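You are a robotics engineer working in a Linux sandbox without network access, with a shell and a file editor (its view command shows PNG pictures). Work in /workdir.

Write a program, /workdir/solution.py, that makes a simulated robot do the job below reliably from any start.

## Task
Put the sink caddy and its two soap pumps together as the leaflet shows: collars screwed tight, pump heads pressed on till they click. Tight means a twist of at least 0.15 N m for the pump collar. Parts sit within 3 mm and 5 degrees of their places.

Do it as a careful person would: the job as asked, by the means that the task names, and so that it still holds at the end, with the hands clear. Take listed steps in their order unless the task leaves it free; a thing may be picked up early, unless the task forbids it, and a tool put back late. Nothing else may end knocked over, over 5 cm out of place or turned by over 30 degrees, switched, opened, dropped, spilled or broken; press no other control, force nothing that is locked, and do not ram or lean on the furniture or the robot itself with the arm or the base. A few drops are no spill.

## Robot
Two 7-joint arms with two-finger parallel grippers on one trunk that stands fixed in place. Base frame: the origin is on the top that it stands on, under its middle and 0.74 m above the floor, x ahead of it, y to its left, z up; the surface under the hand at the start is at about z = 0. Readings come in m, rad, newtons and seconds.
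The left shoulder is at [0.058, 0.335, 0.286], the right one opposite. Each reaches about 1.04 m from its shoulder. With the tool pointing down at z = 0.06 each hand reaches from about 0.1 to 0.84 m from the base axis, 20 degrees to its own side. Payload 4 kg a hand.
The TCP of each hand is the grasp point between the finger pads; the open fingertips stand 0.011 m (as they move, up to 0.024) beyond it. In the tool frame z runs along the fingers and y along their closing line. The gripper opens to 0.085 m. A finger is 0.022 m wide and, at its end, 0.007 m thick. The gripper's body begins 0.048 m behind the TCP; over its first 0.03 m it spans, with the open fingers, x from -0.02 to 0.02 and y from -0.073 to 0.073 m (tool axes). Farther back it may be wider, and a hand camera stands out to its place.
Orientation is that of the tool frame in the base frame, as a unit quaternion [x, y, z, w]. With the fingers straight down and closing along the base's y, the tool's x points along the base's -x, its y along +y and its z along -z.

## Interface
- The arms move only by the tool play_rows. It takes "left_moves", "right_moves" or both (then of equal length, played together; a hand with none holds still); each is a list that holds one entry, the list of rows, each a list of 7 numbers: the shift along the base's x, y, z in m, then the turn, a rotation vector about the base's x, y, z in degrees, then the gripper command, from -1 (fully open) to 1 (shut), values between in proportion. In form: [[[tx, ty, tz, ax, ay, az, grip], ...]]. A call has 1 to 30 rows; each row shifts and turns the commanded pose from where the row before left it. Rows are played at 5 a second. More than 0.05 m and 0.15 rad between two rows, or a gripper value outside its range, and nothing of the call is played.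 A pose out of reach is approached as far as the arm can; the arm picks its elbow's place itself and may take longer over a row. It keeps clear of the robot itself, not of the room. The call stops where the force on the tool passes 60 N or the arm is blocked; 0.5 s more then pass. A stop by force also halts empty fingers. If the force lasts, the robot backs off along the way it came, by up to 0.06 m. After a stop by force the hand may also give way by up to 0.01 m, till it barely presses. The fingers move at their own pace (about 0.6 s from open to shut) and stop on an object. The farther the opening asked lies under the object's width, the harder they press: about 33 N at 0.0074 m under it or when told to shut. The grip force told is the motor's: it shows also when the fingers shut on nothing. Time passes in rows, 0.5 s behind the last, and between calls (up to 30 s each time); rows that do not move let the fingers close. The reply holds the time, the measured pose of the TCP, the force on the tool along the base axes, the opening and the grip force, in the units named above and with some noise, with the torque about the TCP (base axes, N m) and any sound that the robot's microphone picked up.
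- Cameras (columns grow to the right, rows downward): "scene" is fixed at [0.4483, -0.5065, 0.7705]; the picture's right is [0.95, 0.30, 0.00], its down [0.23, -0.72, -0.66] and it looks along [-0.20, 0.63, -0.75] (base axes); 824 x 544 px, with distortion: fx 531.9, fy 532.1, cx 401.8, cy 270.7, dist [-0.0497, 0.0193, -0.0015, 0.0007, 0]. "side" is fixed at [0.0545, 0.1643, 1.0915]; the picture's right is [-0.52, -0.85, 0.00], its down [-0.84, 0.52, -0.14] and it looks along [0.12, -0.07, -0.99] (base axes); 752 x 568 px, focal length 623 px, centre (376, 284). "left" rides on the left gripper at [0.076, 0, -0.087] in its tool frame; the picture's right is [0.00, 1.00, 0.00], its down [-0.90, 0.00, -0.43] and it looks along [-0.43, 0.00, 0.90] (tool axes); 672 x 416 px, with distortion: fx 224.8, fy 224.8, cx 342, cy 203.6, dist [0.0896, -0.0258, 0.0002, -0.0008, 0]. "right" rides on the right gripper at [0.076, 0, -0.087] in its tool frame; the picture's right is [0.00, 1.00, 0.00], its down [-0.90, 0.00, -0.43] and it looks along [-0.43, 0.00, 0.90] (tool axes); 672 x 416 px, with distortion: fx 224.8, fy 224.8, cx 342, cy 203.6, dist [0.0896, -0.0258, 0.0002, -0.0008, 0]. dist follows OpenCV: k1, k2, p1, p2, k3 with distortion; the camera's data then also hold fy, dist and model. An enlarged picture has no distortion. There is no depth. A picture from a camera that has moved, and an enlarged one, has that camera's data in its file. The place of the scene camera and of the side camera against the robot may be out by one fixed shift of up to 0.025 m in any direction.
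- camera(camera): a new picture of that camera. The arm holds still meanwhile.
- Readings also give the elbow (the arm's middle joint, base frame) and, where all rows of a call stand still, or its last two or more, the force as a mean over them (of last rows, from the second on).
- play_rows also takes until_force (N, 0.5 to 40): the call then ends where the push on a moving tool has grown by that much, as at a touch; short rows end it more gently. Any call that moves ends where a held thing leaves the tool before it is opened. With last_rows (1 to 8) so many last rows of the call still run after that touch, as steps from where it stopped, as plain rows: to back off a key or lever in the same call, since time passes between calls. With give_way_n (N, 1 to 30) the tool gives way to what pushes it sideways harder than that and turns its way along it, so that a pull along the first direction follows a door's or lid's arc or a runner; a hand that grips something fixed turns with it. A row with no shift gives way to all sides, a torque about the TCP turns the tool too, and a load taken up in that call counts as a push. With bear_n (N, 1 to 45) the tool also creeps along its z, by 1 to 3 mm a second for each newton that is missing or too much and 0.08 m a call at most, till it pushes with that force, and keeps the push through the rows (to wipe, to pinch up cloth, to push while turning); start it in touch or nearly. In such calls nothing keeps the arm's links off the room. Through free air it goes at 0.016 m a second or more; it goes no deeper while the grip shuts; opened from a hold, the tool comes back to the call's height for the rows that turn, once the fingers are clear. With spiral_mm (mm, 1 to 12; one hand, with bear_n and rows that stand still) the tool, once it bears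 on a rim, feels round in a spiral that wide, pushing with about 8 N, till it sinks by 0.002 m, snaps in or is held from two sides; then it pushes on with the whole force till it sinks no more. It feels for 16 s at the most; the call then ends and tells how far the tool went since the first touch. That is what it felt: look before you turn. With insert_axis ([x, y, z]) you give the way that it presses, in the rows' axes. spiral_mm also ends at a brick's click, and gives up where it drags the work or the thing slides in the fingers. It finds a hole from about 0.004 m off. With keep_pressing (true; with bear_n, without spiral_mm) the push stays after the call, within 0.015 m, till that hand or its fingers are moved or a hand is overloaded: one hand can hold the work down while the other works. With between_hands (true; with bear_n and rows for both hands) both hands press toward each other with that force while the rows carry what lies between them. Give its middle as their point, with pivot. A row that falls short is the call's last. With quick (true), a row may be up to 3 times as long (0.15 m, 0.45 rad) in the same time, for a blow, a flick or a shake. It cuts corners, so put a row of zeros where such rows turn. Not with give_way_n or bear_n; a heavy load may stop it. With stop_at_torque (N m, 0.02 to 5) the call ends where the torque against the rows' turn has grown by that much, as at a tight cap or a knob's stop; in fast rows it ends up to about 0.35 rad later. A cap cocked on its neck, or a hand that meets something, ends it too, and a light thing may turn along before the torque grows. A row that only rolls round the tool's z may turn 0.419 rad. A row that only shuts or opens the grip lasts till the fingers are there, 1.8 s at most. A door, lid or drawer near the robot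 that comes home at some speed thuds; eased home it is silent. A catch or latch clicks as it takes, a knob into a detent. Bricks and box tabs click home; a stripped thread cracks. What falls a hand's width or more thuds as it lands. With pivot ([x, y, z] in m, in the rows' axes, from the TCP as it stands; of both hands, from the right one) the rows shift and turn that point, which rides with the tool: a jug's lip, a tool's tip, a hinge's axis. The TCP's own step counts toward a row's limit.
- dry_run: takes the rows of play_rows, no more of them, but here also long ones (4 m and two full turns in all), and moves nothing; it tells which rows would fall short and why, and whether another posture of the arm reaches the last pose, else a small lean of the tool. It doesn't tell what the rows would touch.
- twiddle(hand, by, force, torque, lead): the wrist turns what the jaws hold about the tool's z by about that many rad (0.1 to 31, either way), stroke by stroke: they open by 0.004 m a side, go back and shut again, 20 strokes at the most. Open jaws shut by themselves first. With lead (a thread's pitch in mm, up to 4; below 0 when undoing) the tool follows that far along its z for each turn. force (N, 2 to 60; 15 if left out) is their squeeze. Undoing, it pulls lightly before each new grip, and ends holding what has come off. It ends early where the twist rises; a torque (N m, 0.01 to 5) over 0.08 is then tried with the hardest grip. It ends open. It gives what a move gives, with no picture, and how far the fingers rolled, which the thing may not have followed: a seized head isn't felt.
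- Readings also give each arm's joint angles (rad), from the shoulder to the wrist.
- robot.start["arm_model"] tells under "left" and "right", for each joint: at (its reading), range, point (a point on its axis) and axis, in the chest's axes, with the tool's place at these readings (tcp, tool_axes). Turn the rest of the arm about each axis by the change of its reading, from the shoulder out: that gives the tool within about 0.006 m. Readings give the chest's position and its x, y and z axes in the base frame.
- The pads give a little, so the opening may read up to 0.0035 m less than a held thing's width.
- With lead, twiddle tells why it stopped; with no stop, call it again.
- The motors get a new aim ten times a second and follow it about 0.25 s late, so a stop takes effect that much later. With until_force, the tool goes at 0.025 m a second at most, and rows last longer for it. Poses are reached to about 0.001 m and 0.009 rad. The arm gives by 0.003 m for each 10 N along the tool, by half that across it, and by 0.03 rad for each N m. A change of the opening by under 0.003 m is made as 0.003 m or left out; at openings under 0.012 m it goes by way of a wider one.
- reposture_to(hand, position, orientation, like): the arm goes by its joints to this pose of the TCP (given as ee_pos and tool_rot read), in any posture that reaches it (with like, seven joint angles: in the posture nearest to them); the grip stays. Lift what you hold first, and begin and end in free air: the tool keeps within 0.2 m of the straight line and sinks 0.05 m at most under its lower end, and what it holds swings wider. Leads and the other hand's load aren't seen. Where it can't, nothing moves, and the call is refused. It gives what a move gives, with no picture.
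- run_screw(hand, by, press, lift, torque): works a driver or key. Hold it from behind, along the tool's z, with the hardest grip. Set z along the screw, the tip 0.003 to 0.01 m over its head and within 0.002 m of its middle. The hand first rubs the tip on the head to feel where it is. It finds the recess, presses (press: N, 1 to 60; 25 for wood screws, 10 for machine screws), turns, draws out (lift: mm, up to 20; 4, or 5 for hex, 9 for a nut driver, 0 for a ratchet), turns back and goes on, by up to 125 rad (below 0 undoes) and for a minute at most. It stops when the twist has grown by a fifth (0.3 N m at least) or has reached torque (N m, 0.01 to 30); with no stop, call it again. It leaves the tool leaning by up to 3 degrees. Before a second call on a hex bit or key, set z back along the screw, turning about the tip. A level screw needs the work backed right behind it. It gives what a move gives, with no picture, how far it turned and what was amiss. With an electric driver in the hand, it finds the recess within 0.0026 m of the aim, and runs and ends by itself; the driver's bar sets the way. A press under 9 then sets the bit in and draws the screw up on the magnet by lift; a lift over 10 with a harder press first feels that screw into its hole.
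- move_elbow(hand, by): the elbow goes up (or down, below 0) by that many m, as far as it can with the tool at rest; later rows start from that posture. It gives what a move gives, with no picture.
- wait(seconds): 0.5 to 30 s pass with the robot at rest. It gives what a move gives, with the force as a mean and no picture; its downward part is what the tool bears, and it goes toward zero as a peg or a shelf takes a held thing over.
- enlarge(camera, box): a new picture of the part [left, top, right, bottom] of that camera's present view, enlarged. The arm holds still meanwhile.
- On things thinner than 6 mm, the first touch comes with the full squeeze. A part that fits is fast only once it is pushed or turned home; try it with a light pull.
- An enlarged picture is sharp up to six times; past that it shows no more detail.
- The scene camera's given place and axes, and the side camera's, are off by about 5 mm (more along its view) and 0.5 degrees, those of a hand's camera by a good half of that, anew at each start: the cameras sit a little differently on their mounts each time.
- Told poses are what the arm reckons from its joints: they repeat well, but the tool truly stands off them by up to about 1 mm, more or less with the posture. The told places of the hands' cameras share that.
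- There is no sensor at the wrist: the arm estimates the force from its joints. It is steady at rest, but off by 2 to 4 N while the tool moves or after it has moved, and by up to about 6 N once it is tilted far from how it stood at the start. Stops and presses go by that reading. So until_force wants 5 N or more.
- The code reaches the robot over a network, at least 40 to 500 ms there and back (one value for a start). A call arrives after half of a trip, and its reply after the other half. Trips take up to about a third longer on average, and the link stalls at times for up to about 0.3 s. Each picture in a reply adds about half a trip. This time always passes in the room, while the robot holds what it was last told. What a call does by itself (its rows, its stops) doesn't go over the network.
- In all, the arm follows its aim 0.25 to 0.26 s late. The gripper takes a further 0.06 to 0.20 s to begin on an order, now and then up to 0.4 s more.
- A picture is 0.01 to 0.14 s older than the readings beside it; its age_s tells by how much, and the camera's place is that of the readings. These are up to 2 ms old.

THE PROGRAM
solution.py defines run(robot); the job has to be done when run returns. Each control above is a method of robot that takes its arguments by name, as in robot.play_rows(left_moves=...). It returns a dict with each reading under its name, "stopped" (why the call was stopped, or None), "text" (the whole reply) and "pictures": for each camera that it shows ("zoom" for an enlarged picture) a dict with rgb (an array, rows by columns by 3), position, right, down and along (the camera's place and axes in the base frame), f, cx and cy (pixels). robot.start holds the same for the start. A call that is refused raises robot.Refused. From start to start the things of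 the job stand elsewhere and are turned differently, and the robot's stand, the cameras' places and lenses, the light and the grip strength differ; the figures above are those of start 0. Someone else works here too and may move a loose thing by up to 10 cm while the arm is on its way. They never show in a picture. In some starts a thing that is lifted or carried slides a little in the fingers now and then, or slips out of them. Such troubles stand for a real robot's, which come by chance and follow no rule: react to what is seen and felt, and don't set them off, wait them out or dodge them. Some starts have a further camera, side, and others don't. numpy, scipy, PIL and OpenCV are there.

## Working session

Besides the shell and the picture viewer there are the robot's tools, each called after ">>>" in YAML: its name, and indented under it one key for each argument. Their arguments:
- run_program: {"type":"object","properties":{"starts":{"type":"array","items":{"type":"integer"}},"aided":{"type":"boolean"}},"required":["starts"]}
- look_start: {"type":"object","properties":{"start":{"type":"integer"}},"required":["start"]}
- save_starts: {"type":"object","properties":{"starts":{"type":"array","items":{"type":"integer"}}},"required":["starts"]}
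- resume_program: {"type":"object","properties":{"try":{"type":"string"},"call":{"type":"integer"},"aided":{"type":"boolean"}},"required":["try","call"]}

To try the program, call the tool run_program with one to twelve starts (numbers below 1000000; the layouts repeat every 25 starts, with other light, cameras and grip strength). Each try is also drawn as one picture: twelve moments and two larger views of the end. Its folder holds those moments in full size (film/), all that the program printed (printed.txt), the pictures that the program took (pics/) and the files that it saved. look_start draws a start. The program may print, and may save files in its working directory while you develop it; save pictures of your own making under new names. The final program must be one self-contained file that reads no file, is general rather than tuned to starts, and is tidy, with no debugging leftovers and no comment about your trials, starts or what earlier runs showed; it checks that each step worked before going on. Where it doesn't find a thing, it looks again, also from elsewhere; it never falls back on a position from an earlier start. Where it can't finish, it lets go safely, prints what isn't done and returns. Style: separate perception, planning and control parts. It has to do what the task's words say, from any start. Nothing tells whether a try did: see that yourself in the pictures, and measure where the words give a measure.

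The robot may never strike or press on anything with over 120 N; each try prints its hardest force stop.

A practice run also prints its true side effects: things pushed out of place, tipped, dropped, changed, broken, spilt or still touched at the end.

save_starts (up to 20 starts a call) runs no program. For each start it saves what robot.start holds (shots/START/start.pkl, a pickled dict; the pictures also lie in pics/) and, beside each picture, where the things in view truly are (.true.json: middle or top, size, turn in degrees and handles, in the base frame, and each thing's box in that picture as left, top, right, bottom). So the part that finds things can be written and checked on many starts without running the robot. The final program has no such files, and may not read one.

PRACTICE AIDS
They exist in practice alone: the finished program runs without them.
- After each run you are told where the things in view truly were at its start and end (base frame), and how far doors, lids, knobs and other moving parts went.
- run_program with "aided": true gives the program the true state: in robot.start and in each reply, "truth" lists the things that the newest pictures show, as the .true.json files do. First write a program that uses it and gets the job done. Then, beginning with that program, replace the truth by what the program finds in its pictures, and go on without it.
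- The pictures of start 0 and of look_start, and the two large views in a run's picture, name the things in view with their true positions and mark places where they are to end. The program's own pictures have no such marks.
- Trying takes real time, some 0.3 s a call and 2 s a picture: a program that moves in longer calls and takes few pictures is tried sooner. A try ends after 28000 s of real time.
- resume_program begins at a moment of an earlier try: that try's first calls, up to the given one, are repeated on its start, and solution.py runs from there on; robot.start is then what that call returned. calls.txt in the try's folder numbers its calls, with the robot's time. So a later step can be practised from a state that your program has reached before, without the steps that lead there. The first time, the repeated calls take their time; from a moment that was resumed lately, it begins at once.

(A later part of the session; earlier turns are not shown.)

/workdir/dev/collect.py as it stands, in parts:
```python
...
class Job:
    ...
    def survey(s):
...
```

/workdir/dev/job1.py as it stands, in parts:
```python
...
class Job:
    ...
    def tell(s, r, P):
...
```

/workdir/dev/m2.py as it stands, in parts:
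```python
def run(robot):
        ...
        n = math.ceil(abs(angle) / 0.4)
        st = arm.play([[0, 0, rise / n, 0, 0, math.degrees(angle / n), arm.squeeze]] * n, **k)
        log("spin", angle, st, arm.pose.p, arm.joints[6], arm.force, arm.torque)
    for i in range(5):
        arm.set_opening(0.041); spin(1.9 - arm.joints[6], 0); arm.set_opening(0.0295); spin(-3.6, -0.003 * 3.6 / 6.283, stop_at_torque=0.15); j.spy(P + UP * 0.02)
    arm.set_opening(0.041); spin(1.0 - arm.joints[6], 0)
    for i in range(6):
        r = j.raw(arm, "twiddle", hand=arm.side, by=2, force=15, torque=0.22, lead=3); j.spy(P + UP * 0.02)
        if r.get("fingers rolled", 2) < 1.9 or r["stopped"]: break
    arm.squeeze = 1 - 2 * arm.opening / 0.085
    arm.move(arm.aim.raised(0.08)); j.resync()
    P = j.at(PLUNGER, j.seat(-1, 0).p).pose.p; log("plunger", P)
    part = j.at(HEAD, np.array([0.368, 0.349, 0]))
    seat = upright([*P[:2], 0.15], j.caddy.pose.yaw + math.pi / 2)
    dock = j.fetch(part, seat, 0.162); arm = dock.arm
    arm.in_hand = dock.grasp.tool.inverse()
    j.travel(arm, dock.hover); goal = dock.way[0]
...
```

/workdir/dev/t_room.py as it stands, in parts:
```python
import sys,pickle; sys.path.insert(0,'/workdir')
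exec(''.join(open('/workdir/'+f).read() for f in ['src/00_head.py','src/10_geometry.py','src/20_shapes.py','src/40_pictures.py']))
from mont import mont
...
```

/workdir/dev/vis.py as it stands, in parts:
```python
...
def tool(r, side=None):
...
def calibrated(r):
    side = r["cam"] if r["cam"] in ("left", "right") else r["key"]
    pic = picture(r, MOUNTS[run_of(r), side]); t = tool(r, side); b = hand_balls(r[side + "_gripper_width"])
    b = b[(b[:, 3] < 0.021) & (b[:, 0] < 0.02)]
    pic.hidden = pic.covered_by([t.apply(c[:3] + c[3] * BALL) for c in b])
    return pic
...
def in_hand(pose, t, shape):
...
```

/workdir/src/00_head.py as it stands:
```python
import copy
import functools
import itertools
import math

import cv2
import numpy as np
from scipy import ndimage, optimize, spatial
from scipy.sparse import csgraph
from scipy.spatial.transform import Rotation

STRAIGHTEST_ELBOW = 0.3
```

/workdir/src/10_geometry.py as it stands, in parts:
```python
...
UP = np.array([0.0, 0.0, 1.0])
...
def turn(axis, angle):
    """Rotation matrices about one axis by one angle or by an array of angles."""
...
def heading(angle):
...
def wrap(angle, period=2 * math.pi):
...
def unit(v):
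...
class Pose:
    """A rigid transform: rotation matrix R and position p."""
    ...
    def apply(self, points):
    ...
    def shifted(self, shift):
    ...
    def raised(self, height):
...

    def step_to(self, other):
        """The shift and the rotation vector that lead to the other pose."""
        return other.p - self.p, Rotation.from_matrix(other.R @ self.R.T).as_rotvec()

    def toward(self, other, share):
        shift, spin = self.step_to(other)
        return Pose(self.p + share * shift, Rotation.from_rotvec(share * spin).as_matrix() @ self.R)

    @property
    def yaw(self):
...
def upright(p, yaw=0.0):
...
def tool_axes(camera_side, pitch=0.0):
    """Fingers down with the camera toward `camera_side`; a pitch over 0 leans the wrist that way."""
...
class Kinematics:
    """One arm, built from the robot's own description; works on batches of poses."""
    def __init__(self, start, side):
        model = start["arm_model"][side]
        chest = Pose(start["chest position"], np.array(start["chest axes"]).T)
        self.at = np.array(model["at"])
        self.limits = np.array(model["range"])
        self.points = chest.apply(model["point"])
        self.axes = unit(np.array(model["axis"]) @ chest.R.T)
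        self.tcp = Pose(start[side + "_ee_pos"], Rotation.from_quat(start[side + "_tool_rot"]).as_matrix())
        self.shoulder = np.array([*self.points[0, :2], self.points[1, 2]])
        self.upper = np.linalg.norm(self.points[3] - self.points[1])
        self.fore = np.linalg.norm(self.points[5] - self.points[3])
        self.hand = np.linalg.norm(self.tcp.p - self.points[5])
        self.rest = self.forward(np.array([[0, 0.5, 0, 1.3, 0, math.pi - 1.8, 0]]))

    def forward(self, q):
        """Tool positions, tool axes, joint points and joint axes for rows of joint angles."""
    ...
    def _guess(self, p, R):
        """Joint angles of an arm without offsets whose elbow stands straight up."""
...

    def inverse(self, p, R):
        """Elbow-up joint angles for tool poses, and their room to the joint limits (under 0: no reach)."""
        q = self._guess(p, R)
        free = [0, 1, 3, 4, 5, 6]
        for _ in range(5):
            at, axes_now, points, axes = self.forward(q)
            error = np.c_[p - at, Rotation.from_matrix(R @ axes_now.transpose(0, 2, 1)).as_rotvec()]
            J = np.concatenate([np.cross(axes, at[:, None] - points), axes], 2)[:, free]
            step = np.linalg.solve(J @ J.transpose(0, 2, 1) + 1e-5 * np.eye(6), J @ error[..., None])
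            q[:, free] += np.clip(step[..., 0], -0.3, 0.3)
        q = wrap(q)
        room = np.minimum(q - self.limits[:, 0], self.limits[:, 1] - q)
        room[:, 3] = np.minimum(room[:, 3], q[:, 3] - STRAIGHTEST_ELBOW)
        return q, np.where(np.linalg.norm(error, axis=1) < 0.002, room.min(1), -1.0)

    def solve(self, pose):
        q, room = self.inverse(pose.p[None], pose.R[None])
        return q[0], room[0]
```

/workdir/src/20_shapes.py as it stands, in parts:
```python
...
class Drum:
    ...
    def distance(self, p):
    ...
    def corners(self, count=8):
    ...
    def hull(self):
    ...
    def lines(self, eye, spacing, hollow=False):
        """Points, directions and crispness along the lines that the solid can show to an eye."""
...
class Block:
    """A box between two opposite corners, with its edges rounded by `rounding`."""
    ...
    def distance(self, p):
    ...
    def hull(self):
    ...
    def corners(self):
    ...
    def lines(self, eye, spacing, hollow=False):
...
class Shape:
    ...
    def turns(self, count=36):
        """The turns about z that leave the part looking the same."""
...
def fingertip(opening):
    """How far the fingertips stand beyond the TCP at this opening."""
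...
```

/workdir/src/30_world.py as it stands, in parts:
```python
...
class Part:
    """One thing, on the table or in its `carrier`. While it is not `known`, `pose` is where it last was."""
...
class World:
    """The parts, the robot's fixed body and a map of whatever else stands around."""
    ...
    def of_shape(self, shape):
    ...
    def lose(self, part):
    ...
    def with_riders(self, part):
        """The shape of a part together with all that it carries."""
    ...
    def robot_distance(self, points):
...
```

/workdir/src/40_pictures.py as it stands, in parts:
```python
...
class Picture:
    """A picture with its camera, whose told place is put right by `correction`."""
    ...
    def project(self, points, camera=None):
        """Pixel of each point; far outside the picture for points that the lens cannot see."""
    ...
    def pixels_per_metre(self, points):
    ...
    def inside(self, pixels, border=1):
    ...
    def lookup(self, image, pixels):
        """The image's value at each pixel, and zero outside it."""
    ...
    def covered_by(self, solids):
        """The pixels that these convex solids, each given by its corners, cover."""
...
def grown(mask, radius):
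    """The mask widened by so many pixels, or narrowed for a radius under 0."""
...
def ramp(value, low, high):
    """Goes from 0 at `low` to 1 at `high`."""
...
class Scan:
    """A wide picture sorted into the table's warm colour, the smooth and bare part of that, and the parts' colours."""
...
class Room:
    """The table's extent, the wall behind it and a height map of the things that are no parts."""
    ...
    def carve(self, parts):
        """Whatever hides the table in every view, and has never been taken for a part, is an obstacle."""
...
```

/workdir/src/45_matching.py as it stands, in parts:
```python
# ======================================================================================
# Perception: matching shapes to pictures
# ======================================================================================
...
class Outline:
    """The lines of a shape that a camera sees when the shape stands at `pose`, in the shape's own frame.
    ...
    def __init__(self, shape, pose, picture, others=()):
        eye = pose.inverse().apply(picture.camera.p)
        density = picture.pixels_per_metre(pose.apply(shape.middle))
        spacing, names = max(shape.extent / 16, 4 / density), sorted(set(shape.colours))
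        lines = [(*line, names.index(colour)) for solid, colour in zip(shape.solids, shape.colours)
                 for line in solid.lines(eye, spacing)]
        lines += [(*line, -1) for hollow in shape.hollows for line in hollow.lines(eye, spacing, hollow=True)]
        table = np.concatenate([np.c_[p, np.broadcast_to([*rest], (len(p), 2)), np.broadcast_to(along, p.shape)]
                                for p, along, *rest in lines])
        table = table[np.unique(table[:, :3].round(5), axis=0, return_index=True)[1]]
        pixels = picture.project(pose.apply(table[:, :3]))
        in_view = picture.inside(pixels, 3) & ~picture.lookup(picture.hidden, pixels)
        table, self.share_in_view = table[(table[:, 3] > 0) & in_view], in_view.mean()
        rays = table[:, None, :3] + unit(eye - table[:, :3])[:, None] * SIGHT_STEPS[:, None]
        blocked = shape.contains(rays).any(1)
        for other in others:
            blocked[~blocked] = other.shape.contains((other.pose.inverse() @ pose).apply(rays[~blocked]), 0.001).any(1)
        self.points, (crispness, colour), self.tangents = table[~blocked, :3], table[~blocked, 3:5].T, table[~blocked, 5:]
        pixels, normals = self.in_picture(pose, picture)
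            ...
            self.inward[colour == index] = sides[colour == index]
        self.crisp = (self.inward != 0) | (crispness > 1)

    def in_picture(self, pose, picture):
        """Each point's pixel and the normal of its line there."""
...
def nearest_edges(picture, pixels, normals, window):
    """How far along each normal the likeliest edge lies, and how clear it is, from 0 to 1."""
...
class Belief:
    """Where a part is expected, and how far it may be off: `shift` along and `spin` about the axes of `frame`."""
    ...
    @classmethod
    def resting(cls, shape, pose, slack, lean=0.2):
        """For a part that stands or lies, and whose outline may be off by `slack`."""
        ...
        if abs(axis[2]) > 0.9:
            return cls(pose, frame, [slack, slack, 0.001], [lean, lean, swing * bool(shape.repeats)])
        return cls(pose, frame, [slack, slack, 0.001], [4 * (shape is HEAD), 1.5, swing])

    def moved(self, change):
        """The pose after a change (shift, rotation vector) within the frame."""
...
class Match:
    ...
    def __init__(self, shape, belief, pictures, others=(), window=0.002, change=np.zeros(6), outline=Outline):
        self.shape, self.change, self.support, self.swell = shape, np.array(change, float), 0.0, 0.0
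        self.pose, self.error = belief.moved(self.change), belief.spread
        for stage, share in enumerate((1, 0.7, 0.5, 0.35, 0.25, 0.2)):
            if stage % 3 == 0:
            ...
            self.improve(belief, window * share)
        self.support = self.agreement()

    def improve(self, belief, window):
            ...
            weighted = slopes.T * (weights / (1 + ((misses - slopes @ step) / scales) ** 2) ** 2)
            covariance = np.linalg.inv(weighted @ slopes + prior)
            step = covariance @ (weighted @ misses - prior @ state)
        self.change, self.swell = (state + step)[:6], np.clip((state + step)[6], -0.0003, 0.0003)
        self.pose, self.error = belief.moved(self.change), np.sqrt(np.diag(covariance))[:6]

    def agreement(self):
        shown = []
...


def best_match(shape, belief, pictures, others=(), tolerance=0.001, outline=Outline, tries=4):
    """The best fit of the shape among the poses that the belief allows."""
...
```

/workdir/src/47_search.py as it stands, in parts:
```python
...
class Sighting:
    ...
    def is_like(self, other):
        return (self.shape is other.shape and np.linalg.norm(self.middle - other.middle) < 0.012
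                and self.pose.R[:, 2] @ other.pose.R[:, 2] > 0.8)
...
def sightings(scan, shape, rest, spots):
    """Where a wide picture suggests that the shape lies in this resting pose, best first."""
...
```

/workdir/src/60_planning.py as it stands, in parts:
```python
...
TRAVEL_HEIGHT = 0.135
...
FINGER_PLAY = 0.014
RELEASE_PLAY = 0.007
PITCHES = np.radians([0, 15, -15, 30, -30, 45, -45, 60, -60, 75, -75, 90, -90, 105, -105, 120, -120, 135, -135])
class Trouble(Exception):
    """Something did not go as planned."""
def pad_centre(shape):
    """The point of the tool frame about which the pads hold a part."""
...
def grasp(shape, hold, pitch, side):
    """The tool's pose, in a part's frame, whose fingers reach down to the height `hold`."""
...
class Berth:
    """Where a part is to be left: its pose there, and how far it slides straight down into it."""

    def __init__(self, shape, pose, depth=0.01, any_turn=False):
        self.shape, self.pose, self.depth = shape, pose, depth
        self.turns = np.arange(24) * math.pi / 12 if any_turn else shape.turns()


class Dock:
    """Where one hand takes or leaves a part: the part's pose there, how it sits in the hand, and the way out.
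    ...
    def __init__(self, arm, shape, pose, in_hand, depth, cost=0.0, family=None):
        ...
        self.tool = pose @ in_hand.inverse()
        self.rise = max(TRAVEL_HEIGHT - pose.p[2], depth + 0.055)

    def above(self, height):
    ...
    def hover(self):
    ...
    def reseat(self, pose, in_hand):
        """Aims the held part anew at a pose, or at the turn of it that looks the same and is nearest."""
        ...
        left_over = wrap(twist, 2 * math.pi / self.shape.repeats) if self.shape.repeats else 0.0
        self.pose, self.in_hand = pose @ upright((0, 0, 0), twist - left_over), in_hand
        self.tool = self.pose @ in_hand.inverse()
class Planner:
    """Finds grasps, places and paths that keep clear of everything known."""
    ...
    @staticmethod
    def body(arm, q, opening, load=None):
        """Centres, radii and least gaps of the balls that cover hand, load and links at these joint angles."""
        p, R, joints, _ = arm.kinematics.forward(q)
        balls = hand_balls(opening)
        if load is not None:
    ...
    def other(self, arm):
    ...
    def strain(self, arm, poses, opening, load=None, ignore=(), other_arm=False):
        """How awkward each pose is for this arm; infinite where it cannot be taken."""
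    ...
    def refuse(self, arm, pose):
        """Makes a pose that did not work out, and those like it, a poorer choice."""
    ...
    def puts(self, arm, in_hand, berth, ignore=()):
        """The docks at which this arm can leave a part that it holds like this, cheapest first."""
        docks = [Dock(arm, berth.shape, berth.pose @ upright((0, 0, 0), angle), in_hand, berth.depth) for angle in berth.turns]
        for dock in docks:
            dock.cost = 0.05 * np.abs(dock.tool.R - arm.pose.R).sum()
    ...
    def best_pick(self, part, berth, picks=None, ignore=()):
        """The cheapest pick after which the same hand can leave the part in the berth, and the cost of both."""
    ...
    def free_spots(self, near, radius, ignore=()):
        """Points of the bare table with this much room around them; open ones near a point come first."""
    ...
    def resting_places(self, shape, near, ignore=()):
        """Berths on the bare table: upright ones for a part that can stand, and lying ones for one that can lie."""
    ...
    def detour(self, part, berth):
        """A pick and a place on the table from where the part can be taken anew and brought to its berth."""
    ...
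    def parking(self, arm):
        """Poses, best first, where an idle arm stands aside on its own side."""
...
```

```bash
cd /workdir; python3 - <<'EOF'
p='src/60_planning.py'; s=open(p).read()
s=s.replace('''    def __init__(self, shape, pose, depth=0.01, any_turn=False):
        self.shape, self.pose, self.depth = shape, pose, depth
        self.turns = np.arange(24) * math.pi / 12 if any_turn else shape.turns()
''','''    def __init__(self, shape, pose, depth=0.01):
        self.shape, self.pose, self.depth = shape, pose, depth
''')
s=s.replace('''        docks = [Dock(arm, berth.shape, berth.pose @ upright((0, 0, 0), angle), in_hand, berth.depth) for angle in berth.turns]
''','''        docks = [Dock(arm, berth.shape, berth.pose.spun(angle), in_hand, berth.depth) for angle in berth.shape.turns()]
''')
s=s.replace("pose @ upright((0, 0, 0), twist - left_over), in_hand","pose.spun(twist - left_over), in_hand")
s=s.replace("self.rise = max(TRAVEL_HEIGHT - pose.p[2], depth + 0.055)","self.rise = max(TRAVEL_HEIGHT - pose.p[2] - (shape.corners @ pose.R[2]).min(), depth + 0.05)")
open(p,'w').write(s)

p='src/10_geometry.py'; s=open(p).read()
s=s.replace('''    def step_to(self, other):''','''    def spun(self, angle):
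        """Turned about its own z axis."""
        return Pose(self.p, self.R @ turn(UP, angle))

    def step_to(self, other):''')
s=s.replace('''    def toward(self, other, share):
        shift, spin = self.step_to(other)
        return Pose(self.p + share * shift, Rotation.from_rotvec(share * spin).as_matrix() @ self.R)

''','')
old=s[s.index("    def inverse(self, p, R):\n        \"\"\"Elbow"):s.index("    def solve(self")]
new='''    def _approach(self, q, p, R, free):
        """Moves the free joints by the least step toward these tool poses; gives the error before it."""
        at, axes_now, points, axes = self.forward(q)
        error = np.c_[p - at, Rotation.from_matrix(R @ axes_now.transpose(0, 2, 1)).as_rotvec()]
        J = np.concatenate([np.cross(axes, at[:, None] - points), axes], 2)[:, free]
        step = np.linalg.solve(J @ J.transpose(0, 2, 1) + 1e-5 * np.eye(len(free)), J @ error[..., None])
        q[:, free] += np.clip(step[..., 0], -0.3, 0.3)
        return np.linalg.norm(error, axis=1)

    def inverse(self, p, R):
        """Elbow-up joint angles for tool poses, and their room to the joint limits (under 0: no reach)."""
        q = self._guess(p, R)
        for _ in range(5):
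            error = self._approach(q, p, R, [0, 1, 3, 4, 5, 6])
        q = wrap(q)
        room = np.minimum(q - self.limits[:, 0], self.limits[:, 1] - q)
        room[:, 3] = np.minimum(room[:, 3], q[:, 3] - STRAIGHTEST_ELBOW)
        return q, np.where(error < 0.002, room.min(1), -1.0)

    def drift(self, path):
        """How far the joints would stray from a path of joint angles if only the tool were led along it."""
        q, strayed = path[:1].copy(), 0.0
        for wanted, p, R in zip(path, *self.forward(path)[:2]):
            self._approach(q, p[None], R[None], list(range(7)))
            strayed = np.abs(q[0] - wanted).max()
        return strayed

'''
s=s.replace(old,new)
open(p,'w').write(s)

p='src/47_search.py'; s=open(p).read()
s=s.replace("self.shape is other.shape and","self.shape.name == other.shape.name and")
open(p,'w').write(s)

p='src/45_matching.py'; s=open(p).read()
s=s.replace('''        self.pose, self.error = belief.moved(self.change), belief.spread
''','''        self.pose, self.supports = belief.moved(self.change), {}
''')
s=s.replace('''        self.support = self.agreement()
''','''        shown = {picture: self.agreement(picture, lines) for picture, lines in self.views}
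        self.supports = {picture: lines.sum() / (len(lines) + 3) for picture, lines in shown.items()}
        self.support = sum(lines.sum() for lines in shown.values()) / (sum(map(len, shown.values())) + 3)
''')
s=s.replace('''            covariance = np.linalg.inv(weighted @ slopes + prior)
            step = covariance @ (weighted @ misses - prior @ state)
''','''            step = np.linalg.solve(weighted @ slopes + prior, weighted @ misses - prior @ state)
''')
s=s.replace('''        self.pose, self.error = belief.moved(self.change), np.sqrt(np.diag(covariance))[:6]
''','''        self.pose = belief.moved(self.change)
''')
old=s[s.index("    def agreement(self):"):s.index("def best_match")]
new='''    def agreement(self, picture, lines):
        """How well each crisp point of the outline lies on an edge."""
        pixels, normals = lines.in_picture(self.pose, picture)
        density = picture.pixels_per_metre(self.pose.apply(lines.points.mean(0)))
        tolerance, swelling = 0.8 + 0.0002 * density, -lines.inward * density * self.swell
        miss, clarity = nearest_edges(picture, pixels + normals * swelling[:, None], normals, 2 * tolerance)
        return (clarity * np.exp(-(miss / tolerance) ** 4))[lines.crisp]


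'''
s=s.replace(old,new)
s=s.replace('''        self.crisp = (self.inward != 0) | (crispness > 1)
''','''        self.crisp = (self.inward != 0) | (crispness > 1)
''')
open(p,'w').write(s)
EOF
cat > src/50_eyes.py <<'EOF'


# ======================================================================================
# Perception: taking pictures and telling what they show
# ======================================================================================

class Eyes:
    """Takes pictures with the hand cameras and marks where the robot itself is in the way."""

    def __init__(self, robot, arms, world):
        self.robot, self.arms, self.world = robot, arms, world
        self.mounts = {arm.side: Pose() for arm in arms}
        self.lenses = {}
        for arm in arms:
            lens = Picture(robot.start["pictures"][arm.side])
            self.lenses[arm.side] = (lens, arm.pose.inverse() @ lens.camera)
        for name in set(robot.start["pictures"]) - set(self.mounts):
            world.room.add(Scan(self.develop(robot.start["pictures"][name])), exact=False)

    def calibrate(self, arm):
        """Finds how the camera really sits on the hand, from the pads of the open fingers; tells whether it did."""
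        pads = [arm.pose.apply(PAD_EDGES * [1, side, 1]) for side in (-1, 1)]
        pictures = [self.close(arm, pad, 0.012, masked=False) for pad in pads]
        lens, camera = self.lenses[arm.side]
        belief = Belief(arm.pose, arm.pose @ Pose(camera.p), [0.003] * 3, [0.35] * 3)
        match = best_match(BRUSH, belief, pictures, tolerance=0.0007, outline=PadOutline)
        if match.support > 0.6:
            self.mounts[arm.side] = match.pose.inverse() @ arm.pose
            self.lenses[arm.side] = (lens, self.mounts[arm.side] @ camera)
        return match.support > 0.6

    def robot_solids(self, viewer=None):
        """Corner points of convex solids that together cover the robot and what it holds."""
        balls = [(np.add(MAST[0], s * np.subtract(MAST[1], MAST[0])), MAST[2] + 0.01) for s in np.linspace(0, 1, 30)]
        solids = [solid.corners() for solid in TRUNK.solids]
        for arm in self.arms:
            shoulder, own = arm.kinematics.shoulder, arm is viewer
            balls += [(shoulder * [1, 1, s], LINK_RADIUS + 0.008) for s in np.linspace(0.1, 1, 8)] + [(shoulder, 0.08)]
            centres, radii, _ = Planner.body(arm, arm.joints[None], arm.opening, tool=arm.pose)
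            balls += [(c, r + (0.001 if own else 0.008)) for c, r in zip(centres[0], radii)
                      if not own or r > 0.05 or (r < 0.021 and (c - arm.pose.p) @ arm.pose.R[:, 0] < 0.02)]
            if arm.held:
                solids += [(arm.carried.apply(hull)[:, None] + 0.002 * BALL).reshape(-1, 3) for hull in arm.held.shape.hulls]
        return solids + [centre + radius * BALL for centre, radius in balls]

    def develop(self, data, arm=None, masked=True):
        picture = Picture(data, arm.pose @ self.mounts[arm.side] @ arm.pose.inverse() if arm else Pose())
        if masked:
            picture.hidden = grown(picture.covered_by(self.robot_solids(arm)), 2)
        return picture

    def scan(self, arm):
        """A wide picture, sorted by colour, which also goes into the map of the room."""
        scan = Scan(self.develop(self.robot.camera(camera=arm.side)["pictures"][arm.side], arm))
        self.world.room.add(scan)
        return scan

    def where(self, arm, points, tool=None):
        """Pixels of points in the wide picture that the hand's camera would take from this tool pose."""
        lens, camera = self.lenses[arm.side]
        return lens.project(points, (tool or arm.pose) @ camera)

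    def close(self, arm, points, margin=0.01, masked=True):
        """An enlarged picture that takes in these points with a margin in metres, or None if out of view."""
        lens, _ = self.lenses[arm.side]
        pixels = self.where(arm, (np.reshape(points, (-1, 1, 3)) + margin * BALL).reshape(-1, 3))
        pixels = pixels[pixels[:, 0] > -9e3]
        if not len(pixels) or not lens.inside(pixels.mean(0), 4):
            return None
        low, high = np.maximum(pixels.min(0), 0), np.minimum(pixels.max(0), lens.size)
        half = lens.size / 2 * np.clip(((high - low) / lens.size).max(), 1 / 7, 1)
        middle = np.clip((low + high) / 2, half, lens.size - half)
        box = np.rint(np.r_[middle - half, middle + half]).astype(int).tolist()
        return self.develop(self.robot.enlarge(camera=arm.side, box=box)["pictures"]["zoom"], arm, masked)


class Inspector:
    """Tells from pictures what lies where, and keeps the world up to date."""

    SURE = 0.5
    SEEN = 0.3
    LEAN = {BARREL: 1.0, PLUNGER: 2.0, COLLAR: 1.0, HEAD: 1.0, BRUSH: 1.0}

    def __init__(self, eyes, world):
        self.eyes, self.world = eyes, world
        self.rejected = []

    def neighbours(self, point, besides=()):
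        """The parts that may hide something at this point."""
        return [part for part in self.world.placed
                if part not in besides and np.linalg.norm(part.middle - point) < part.shape.extent + 0.12]

    def spots_in(self, picture, spacing):
        """Points of the table that a picture shows steeply enough."""
        steps = np.arange(-0.55, 0.55, spacing)
        spots = np.stack(np.meshgrid(steps, steps, [0]), -1).reshape(-1, 3) + picture.camera.p * [1, 1, 0]
        spots = spots[(unit(picture.camera.p - spots)[:, 2] > 0.6) & picture.inside(picture.project(spots))]
        return spots[self.world.room.at(self.world.room.table, spots)]

    def bear_out(self, arm, sighting):
        """The exact pose of a sighted part if a closer look shows that it is one, else None."""
        shape = sighting.shape
        picture = self.eyes.close(arm, sighting.pose.apply(shape.corners), 0.015)
        belief = Belief.resting(shape, sighting.pose, max(0.004, shape.extent / 20))
        match = picture and best_match(shape, belief, [picture], self.neighbours(sighting.middle), max(0.0012, shape.extent / 40))
        if match and match.support > self.SURE and match.views[0][1].share_in_view > 0.55:
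            return match.pose
        self.rejected.append(sighting)
        return None

    def identify(self, arm, scan, parts, fallen):
        """Gives like parts the poses that a wide picture suggests and a closer look bears out."""
        shape = self.world.with_riders(parts[0])
        rests = shape.rests if fallen else shape.rests[:1]
        spots = self.spots_in(scan.picture, 0.004 if shape.extent < 0.06 else 0.007)
        looks = len(parts) + len(rests) + 1
        for sighting in sorted((s for rest in rests for s in sightings(scan, shape, rest, spots)), key=lambda s: -s.score):
            refusals = sum(sighting.is_like(earlier) for earlier in self.rejected)
            taken = any(part.distance(sighting.middle) < 0.004 for part in self.world.placed)
            if parts and looks and refusals < 2 and not taken:
                looks -= 1
                pose = self.bear_out(arm, sighting)
                if pose:
                    self.world.move(parts.pop(), pose)

    def look_for(self, arm, parts, fallen):
        """Looks in a wide picture for these parts, standing or also `fallen` over; gives that picture."""
        scan = self.eyes.scan(arm)
        for shape in dict.fromkeys(part.shape for part in parts):
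            self.identify(arm, scan, [part for part in parts if part.shape is shape], fallen)
        return scan.picture

    def measure(self, part, pictures, slack=0.003, height=0.001):
        """Fits a part near where it is believed to be. Tells whether the last picture shows it there,
        and gives None if that picture cannot tell."""
        others = self.neighbours(part.middle, [part])
        if not pictures[-1] or Outline(part.shape, part.pose, pictures[-1], others).crisp.sum() < 15:
            return None
        belief = Belief.resting(part.shape, part.pose, slack, self.LEAN.get(part.shape, 0.2) if part.carrier else 0.2, height)
        match = best_match(part.shape, belief, [picture for picture in pictures if picture], others)
        if match.supports.get(pictures[-1], 0) < self.SEEN:
            return False
        self.world.move(part, match.pose)
        return True

    def measure_held(self, arm):
        """Finds how the held part sits between the fingers, where it may have slid."""
        shape, pose = arm.held.shape, arm.carried
        picture = self.eyes.close(arm, pose.apply(shape.corners), 0.01, masked=False)
        tip, y = fingertip(shape.width), shape.width / 2 - 0.0005
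        pads = [Block((-0.011, y, tip - 0.04), (0.011, y + 0.02, tip)).hull() * [1, side, 1] for side in (-1, 1)]
        picture.hidden = picture.covered_by([arm.pose.apply(pad) for pad in pads])
        grip, sideways = arm.pose @ Pose(pad_centre(shape)), 0.0005 + 0.004 * abs(arm.pose.R[2, 0])
        firm = best_match(shape, Belief(pose, grip, [0.0004, 0.0002, 0.0006], [0.2, 0.4, 0.5]), [picture], tries=1)
        slid = best_match(shape, Belief(pose, grip, [sideways, 0.0002, 0.0045], [0.2, 2.0, 0.5]), [picture])
        match = slid if slid.support > firm.support + 0.05 else firm
        if match.support > self.SEEN:
            arm.in_hand = arm.pose.inverse() @ match.pose
EOF
python3 - <<'EOF'
p='/workdir/src/45_matching.py'; s=open(p).read()
s=s.replace('''    def resting(cls, shape, pose, slack, lean=0.2):''','''    def resting(cls, shape, pose, slack, lean=0.2, height=0.001):''')
s=s.replace("[slack, slack, 0.001]","[slack, slack, height]")
open(p,'w').write(s)
p='/workdir/src/60_planning.py'; s=open(p).read()
s=s.replace('''    def body(arm, q, opening, load=None):
        """Centres, radii and least gaps of the balls that cover hand, load and links at these joint angles."""
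        p, R, joints, _ = arm.kinematics.forward(q)
''','''    def body(arm, q, opening, load=None, tool=None):
        """Centres, radii and least gaps of the balls that cover hand, load and links at these joint angles."""
        p, R, joints, _ = arm.kinematics.forward(q)
        if tool:
            p, R = tool.p[None], tool.R[None]
''')
open(p,'w').write(s)
EOF
cat > src/62_leaflet.py <<'EOF'


# ======================================================================================
# Planning: the leaflet and where to build it
# ======================================================================================

SCREWING_OPENING = 0.05


def kit():
    """All that belongs to the job, the larger things first; where any of it is, is not known yet."""
    stand = Part(STAND)
    riders = [Part(shape, carrier=stand) for shape, _ in STAND_SEATS]
    for rider, (_, seat) in zip(riders, STAND_SEATS):
        rider.pose = seat
    loose = (AMBER_BOTTLE, GREEN_BOTTLE, BRUSH, CUP, HEAD, HEAD, COLLAR, COLLAR, SPRING, SPRING)
    return [Part(CADDY), stand, *riders, *map(Part, loose)]


class Step:
    """A part that goes `depth` down into or over the top of its `guide`, an earlier step's part, `along` the
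    guide's length. Once let go, or screwed down, it `sinks` some more."""

    def __init__(self, shape, guide=None, depth=0.0, along=0.0, sinks=0.0):
        self.shape, self.guide, self.depth, self.along, self.sinks = shape, guide, depth, along, sinks
        self.part, self.done = None, False

    @property
    def below(self):
        """The steps that this one stands on, from the caddy up."""
        return [*self.guide.below, self.guide] if self.guide else []

    @property
    def name(self):
        bottle = [step.shape.name for step in self.below if step.along]
        return " for the ".join([self.shape.name, *bottle])

    @property
    def seat(self):
        """The pose at which the part is let go. The spouts point to the caddy's front."""
        guide, yaw = self.guide.part, self.below[0].part.pose.yaw
        if self.shape is HEAD:
            yaw += wrap(self.below[1].part.pose.yaw - yaw, math.pi / 2) / 2 - math.pi / 2
        return upright(guide.pose.apply([self.along, 0, guide.shape.height]) - UP * self.depth, yaw)

    @property
    def berth(self):
        return Berth(self.shape, self.seat, self.depth + 0.008)

    @property
    def carrier(self):
        return self.below[1].part if self.shape is COLLAR else self.guide.part


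def leaflet(caddy):
    """The steps in the leaflet's order: amber on the left, green on the right, seen from the front."""
    base = Step(CADDY)
    base.part = caddy
    bottles = [Step(AMBER_BOTTLE, base, 0.028, along=-POCKET), Step(GREEN_BOTTLE, base, 0.028, along=POCKET)]
    barrels = [Step(BARREL, bottle, 0.094) for bottle in bottles]
    springs = [Step(SPRING, barrel, 0.011, sinks=0.032) for barrel in barrels]
    plungers = [Step(PLUNGER, barrel, 0.017) for barrel in barrels]
    collars = [Step(COLLAR, plunger, 0.053, sinks=0.01) for plunger in plungers]
    heads = [Step(HEAD, plunger, 0.014) for plunger in plungers]
    cup = Step(CUP, base, 0.028)
    return [*bottles, *barrels, *springs, *plungers, *collars, *heads, cup, Step(BRUSH, cup, 0.046)]


class Site:
    """Judges places for the caddy by how well the arms could do every step there."""

    GOOD = 3.0

    def __init__(self, planner):
        self.planner, self.arms, self.world = planner, planner.arms, planner.world
        self.caddy, = self.world.of_shape(CADDY)

    def rehearsal(self, pose):
        """A planner for a world with only the stand and the caddy, which is at this pose."""
        parts = [Part(CADDY, pose), *self.world.of_shape(STAND)]
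        return Planner(World(self.world.shoulders, self.world.room, parts), self.arms)

    def turning_cost(self, planner, collar):
        return min(planner.stroke(arm, collar, SCREWING_OPENING)[0].cost for arm in self.arms)

    def cost(self, pose):
        """The cost of the most awkward step, with a share of that of all steps."""
        planner = self.rehearsal(pose)
        costs = [self.turning_cost(planner, Part(COLLAR, pose @ Pose((x, 0, 0.109)))) for x in (-POCKET, POCKET)]
        for step in leaflet(planner.world.parts[0]):
            if max(costs) == np.inf:
                break
            costs.append(np.inf)
            for pitch in PITCHES[:5]:
                holds = [grasp(step.shape, step.shape.holds[0], pitch, side).inverse()
                         for side in (0, math.pi)[:1 + (step.shape is HEAD)]]
                if costs[-1] > 0.8 + 1.2 * abs(pitch):
                    puts = [dock for arm in self.arms for hold in holds for dock in planner.puts(arm, hold, step.berth)]
                    costs[-1] = min([costs[-1], *(dock.cost for dock in puts)])
            step.part = Part(step.shape, step.seat.raised(-step.sinks))
            planner.world.parts.append(step.part)
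        return max(costs) + 0.2 * np.mean(costs)

    def as_it_stands(self):
        """The cost of building where the caddy is, and its pose with the better of its long sides as the front."""
        return min(((self.cost(pose), pose) for pose in (self.caddy.pose, self.caddy.pose.spun(math.pi))), key=lambda x: x[0])

    def elsewhere(self, limit):
        """A pick and a free berth for the caddy that costs less than the limit, or (None, None)."""
        picks = [pick for arm in self.arms for pick in self.planner.picks(arm, self.caddy)]
        outline = CADDY.corners[CADDY.corners[:, 2] > 0] * [1, 1, 0.5]
        best, room = (None, None), self.world.room
        inland = grown(room.hull, -4)
        for spot in itertools.islice(self.planner.free_spots(self.caddy.pose.p, 0.055, (self.caddy,)), 25 * bool(picks)):
            for yaw in self.caddy.pose.yaw + np.radians([0, 25, -25, 50, -50, 75, -75]):
                berth = Berth(CADDY, upright(spot, yaw))
                edge = berth.pose.apply(outline)
                if self.world.distance(edge, (self.caddy,)).min() > 0.025 and room.at(inland, edge).all():
                    pick, _ = self.planner.best_pick(self.caddy, berth, picks)
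                    cost = min(self.cost(berth.pose.spun(a)) for a in (0, math.pi)) if pick else np.inf
                    if cost < limit:
                        best, limit = (pick, berth), cost
                    if limit < self.GOOD:
                        return best
        return best
EOF
cat > src/65_views.py <<'EOF'


# ======================================================================================
# Planning: where to look
# ======================================================================================

class Survey:
    """Chooses where to look next, so that the table within reach gets seen from several sides."""

    HEIGHT = 0.34

    def __init__(self, world, planner, eyes):
        self.world, self.planner = world, planner
        ground = world.room.ground[::3, ::3].reshape(-1, 3)
        reach = np.min([np.linalg.norm((ground - s)[:, :2], axis=1) for s in world.shoulders], 0)
        self.spots = ground[(reach < 0.8) & (world.robot_distance(ground + UP * 0.02) > 0.01)]
        self.looks, self.used = np.zeros(len(self.spots)), set()
        self.options = []
        for arm in planner.arms:
            lens, camera = eyes.lenses[arm.side]
            for bearing in np.radians(np.arange(-140, 141, 20)):
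                for reach, side in itertools.product((0.19, 0.38, 0.47, 0.56), (-1.8, -0.9, 0, 0.9, 1.8)):
                    p = arm.kinematics.shoulder * [1, 1, 0] + heading(bearing) * reach + UP * self.HEIGHT
                    pose = Pose(p, tool_axes(bearing + side))
                    self.options.append((arm, pose, self.shown(lens, eyes.where(arm, self.spots, pose), pose @ camera)))

    def shown(self, lens, pixels, camera):
        """Which spots a picture shows above the fingers, steeply enough and past the robot's own body."""
        toward = camera.p - self.spots
        shown = lens.inside(pixels, 12) & (pixels[:, 1] < lens.size[1] * 0.56) & (unit(toward)[:, 2] > 0.66)
        rays = self.spots[shown, None] + toward[shown, None] * np.linspace(0.08, 0.8, 8)[:, None]
        shown[shown] = self.world.robot_distance(rays).min(1) > 0.01
        return shown

    def begin_anew(self):
        self.looks[:] = 0
        self.used.clear()

    def note(self, picture):
        pixels = picture.project(self.spots)
        self.looks += self.shown(picture, pixels, picture.camera) & ~picture.lookup(picture.hidden, pixels)

    def distance_from(self, parts):
        return spatial.distance.cdist(self.spots[:, :2], [part.middle[:2] for part in parts]).min(1)

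    def best_views(self, interest, wanted, least=5.0):
        """Views, best first, that add at least so much, for an interest in each spot and a number of looks wanted."""
        room = self.world.room
        near_table = room.at(grown(room.table, 3), self.spots)
        unknown = room.at(room.votes.sum(0) == 0, self.spots) & (self.spots @ room.wall[0] < room.wall[1])
        worth = interest * (near_table * (self.looks < wanted) * 0.4 ** self.looks + 0.1 * unknown * ~near_table)
        off_table = ndimage.distance_transform_edt(~room.hull, room.CELL)
        rated = []
        for index, (arm, pose, shown) in enumerate(self.options):
            gain = worth[shown].sum()
            if index not in self.used and gain > least and room.at(off_table, pose.p) < (0.02 if pose.p @ room.wall[0] > 0.1 else 0.15):
                effort = 0.3 * np.linalg.norm(pose.p - arm.pose.p) + 0.02 * np.abs(pose.R - arm.pose.R).sum()
                rated.append((gain * (1 - effort), index))
        for _, index in sorted(rated, reverse=True):
            arm, pose, _ = self.options[index]
            if self.planner.strain(arm, [pose], WIDEST_OPENING, arm.load, other_arm=True)[0] < 0.5:
                self.used.add(index)
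                yield arm, pose
EOF
cat > src/70_control.py <<'EOF'


# ======================================================================================
# Control: one arm
# ======================================================================================

class OutOfReach(Trouble):
    """The arm did not get to where it was sent."""


class Slipped(Trouble):
    """The held part left the fingers."""


class Arm:
    """Drives one arm and keeps track of its readings and of what it holds."""

    def __init__(self, robot, side):
        self.robot, self.side = robot, side
        self.kinematics = Kinematics(robot.start, side)
        self.held = self.in_hand = None
        self.squeeze, self.sounds = -1.0, ""
        self.read(robot.start)

    def read(self, reply):
        reading = {key[len(self.side) + 1:]: value for key, value in reply.items() if key.startswith(self.side)}
        self.pose = Pose(reading["ee_pos"], Rotation.from_quat(reading["tool_rot"]).as_matrix())
        self.joints, self.opening = np.array(reading["joint angles"]), reading["gripper_width"]
        self.sounds += "".join(line for line in reply["text"].splitlines() if line.startswith("heard"))
        if self.held and self.opening < self.held.shape.width - 0.005:
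            name = self.let_go().shape.name
            raise Slipped(f"the {name} slipped out of the {self.side} hand")
        return reply

    @property
    def carried(self):
        """The pose of the held part."""
        return self.pose @ self.in_hand

    @property
    def load(self):
        """The corners of the held part in the tool frame."""
        return self.in_hand.apply(self.held.shape.corners) if self.held else None

    def let_go(self):
        """Notes that the part is no longer held, and where it was last."""
        part, self.held = self.held, None
        part.pose = self.carried
        return part

    def rows_through(self, poses, step):
        rows, last = [], self.pose
        for pose in poses:
            shift, spin = last.step_to(pose)
            count = max(1, math.ceil(max(np.linalg.norm(shift) / step, np.linalg.norm(spin) / min(0.14, 8 * step))))
            rows += [[*(shift / count).tolist(), *np.degrees(spin / count).tolist(), self.squeeze]] * count
            last = pose
        return rows

    def play(self, rows, **options):
        """Plays rows and tells why they did not get to their end, if they did not."""
        for first in range(0, len(rows), 30):
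            batch, aim = rows[first:first + 30], self.pose
            for row in batch:
                aim = Pose(aim.p + row[:3], Rotation.from_rotvec(row[3:6], degrees=True).as_matrix() @ aim.R)
            reply = self.read(self.robot.play_rows(**{self.side + "_moves": [batch]}, **options))
            shift, spin = self.pose.step_to(aim)
            if reply["stopped"] or np.linalg.norm(shift) > 0.006 or np.linalg.norm(spin) > 0.05:
                return reply["stopped"] or "it fell short of its aim"
        return None

    def move(self, *poses, step=0.03):
        """Straight moves through free air."""
        stopped = self.play(self.rows_through(poses, step))
        if stopped:
            raise OutOfReach(f"the {self.side} arm was stopped: {stopped}")

    def settle(self, goal):
        """A straight move that is then put right, to end exactly at the goal."""
        for _ in range(3):
            shift, spin = self.pose.step_to(goal)
            if np.linalg.norm(shift) > 0.0003 or np.linalg.norm(spin) > 0.004:
                self.move(goal, step=0.02)

    def follow(self, corners, goal):
        """Follows a path that is straight in the joints between its corners.

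        Rows lead only the tool, so a stretch on which the elbow would stray is gone by the joints."""
        ends = [a + (b - a) * (k + 1) / count for a, b in zip(corners, corners[1:])
                for count in [1 + int(abs(b[0] - a[0]) / 1.3)] for k in range(count)]
        for end in ends:
            path = np.linspace(self.joints, end, 40)
            p, R, _, _ = self.kinematics.forward(path)
            last = goal if end is ends[-1] else Pose(p[-1], R[-1])
            if self.kinematics.drift(path) < 0.35 or not self.reposture(last, end):
                spin = Rotation.from_matrix(R[1:] @ R[:-1].transpose(0, 2, 1)).magnitude()
                effort = np.r_[0, np.cumsum(np.maximum(np.linalg.norm(np.diff(p, axis=0), axis=1) / 0.04, spin / 0.13))]
                shares = np.interp(np.linspace(0, effort[-1], math.ceil(effort[-1]) + 2)[1:], effort, np.linspace(0, 1, 40))
                p, R, _, _ = self.kinematics.forward(path[0] + shares[:, None] * (end - path[0]))
                self.move(*(Pose(*pose) for pose in zip(p[:-1], R[:-1])), last, step=0.048)

    def reposture(self, goal, joints):
        """Goes to a pose by the joints; tells whether the robot took that on."""
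        try:
            reply = self.robot.reposture_to(hand=self.side, position=goal.p.tolist(), like=joints.tolist(),
                                            orientation=Rotation.from_matrix(goal.R).as_quat().tolist())
        except self.robot.Refused:
            return False
        if self.read(reply)["stopped"] or np.linalg.norm(self.pose.p - goal.p) > 0.012:
            raise OutOfReach(f"the {self.side} arm was stopped on its way: {reply['stopped']}")
        return True

    def feel(self, *poses, force=6.0, step=0.0025):
        """Moves until the tool touches something; tells whether it did."""
        return self.play(self.rows_through(poses, step), until_force=force) is not None

    def wiggle_in(self):
        """Bears down on a rim and feels round for the way in."""
        self.play([[0, 0, 0, 0, 0, 0, self.squeeze]] * 2, bear_n=8, spiral_mm=3, insert_axis=[0, 0, -1])

    def roll(self, angle):
        """Turns the hand about its own axis."""
        count = 1 + int(abs(angle) / 0.4)
        stopped = self.play([[0, 0, 0, *np.degrees(self.pose.R[:, 2] * angle / count).tolist(), self.squeeze]] * count)
        if stopped:
            raise OutOfReach(f"the {self.side} hand could not turn: {stopped}")

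    def twist(self, angle, torque, lead):
        """Turns what is between the fingers and ends open. Gives how far they rolled and why they stopped."""
        reply = self.read(self.robot.twiddle(hand=self.side, by=angle, force=15, torque=torque, lead=lead))
        self.squeeze = self.command_for(self.opening)
        return reply["fingers rolled"], reply["stopped"]

    @staticmethod
    def command_for(opening):
        return float(np.clip(1 - 2 * opening / WIDEST_OPENING, -1, 1))

    def set_opening(self, opening):
        if self.squeeze != self.command_for(opening):
            self.squeeze = self.command_for(opening)
            self.play([[0, 0, 0, 0, 0, 0, self.squeeze]])

    def rest(self, seconds):
        self.read(self.robot.wait(seconds=seconds))
EOF
cat > src/73_handling.py <<'EOF'


# ======================================================================================
# Control: taking, fitting and leaving parts
# ======================================================================================

class Blocked(Trouble):
    """The held part would not go into its seat."""


class Handling:
    """The robot's skills, each guided by sight and checked by touch."""

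    PECKS = (0.0, 0.0, 0.0015, -0.0015, 0.003, -0.003)
    TIGHT = 0.25
    THREAD_LEAD = 3

    def __init__(self, world, planner, eyes, inspector):
        self.world, self.planner, self.eyes, self.inspector = world, planner, eyes, inspector
        self.parked, self.dock = set(), None

    # ---- getting about ----

    def travel(self, arm, goal):
        self.parked.discard(arm)
        route = self.planner.route(arm, goal)
        try:
            if route is None:
                raise OutOfReach(f"the {arm.side} arm has no free way there")
            arm.follow(route, goal)
        except OutOfReach:
            self.planner.refuse(arm, goal)
            raise

    def park(self, arm):
        for pose in () if arm in self.parked else self.planner.parking(arm):
            with contextlib.suppress(OutOfReach):
                self.travel(arm, pose)
                self.parked.add(arm)
                return

    def enter(self, dock):
        """Brings the hand over a dock, with the other arm out of its way."""
        self.park(self.planner.other(dock.arm))
        self.planner.working = dock.arm
        self.travel(dock.arm, dock.hover)
        self.dock = dock

    def rise_to(self, height):
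        """Draws the hand out along its dock's way, slowly while it is close to the seat."""
        dock, arm = self.dock, self.dock.arm
        straight = dock.above(min(height, dock.depth)).p[2] - arm.pose.p[2]
        if straight > 0.001:
            arm.move(arm.pose.raised(straight), step=0.012)
        if height > dock.depth:
            arm.move(dock.above(height))

    def withdraw(self):
        """Brings the hand back to free air from the dock that it is at."""
        if self.dock:
            if not self.dock.arm.held and self.dock.arm.squeeze == 1:
                self.dock.arm.set_opening(self.dock.shape.width + RELEASE_PLAY)
            self.rise_to(self.dock.rise)
            self.dock = None

    # ---- aiming ----

    def clear_view(self, part):
        """The height over the dock from which the camera sees the part's top past the fingertips."""
        tips = self.dock.tool.apply(pad_centre(part.shape))[2] - 0.008
        return min(part.corners[:, 2].max() - tips + 0.012 + 0.85 * part.shape.width, self.dock.rise)

    def sight(self, part, earlier=(), **leeway):
        """Measures a part from a close picture and any earlier ones, and gives them all."""
        arm = self.dock.arm
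        pictures = [*earlier, self.eyes.close(arm, part.exposed)]
        if self.inspector.measure(part, pictures, 0.0015 if any(earlier) else 0.003, **leeway) is False:
            self.planner.refuse(arm, self.dock.hover)
            self.world.lose([part, *part.carriers][-1])
            raise Trouble(f"the {part.shape.name} is not where it was")
        return pictures

    def reach_for(self, part, dock, opening):
        """Lowers the open hand around a part."""
        arm = dock.arm
        arm.set_opening(opening)
        self.enter(dock)
        pictures = self.sight(part)
        dock.follow(part.pose)
        arm.move(dock.above(self.clear_view(part)))
        self.sight(part, pictures)
        dock.follow(part.pose)
        over = max(part.corners[:, 2].max() - dock.tool.apply(pad_centre(part.shape))[2] + 0.016, 0.01)
        arm.settle(dock.above(over))
        if arm.feel(dock.above(min(over, dock.depth)), dock.tool, force=8, step=0.005):
            self.planner.refuse(arm, dock.tool)
            raise Trouble(f"the fingers met something beside the {part.shape.name}")

    def grip(self, part):
        dock, arm = self.dock, self.dock.arm
        arm.set_opening(0)
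        if abs(arm.opening - part.shape.width) > 0.004:
            self.planner.refuse(arm, dock.tool)
            raise Trouble(f"the fingers did not close on the {part.shape.name}")
        arm.held, arm.in_hand = part, dock.in_hand.shifted((dock.tool.p - arm.pose.p) @ arm.pose.R * [1, 0, 1])
        part.known, part.carrier = False, None

    def release(self, pose, carrier=None):
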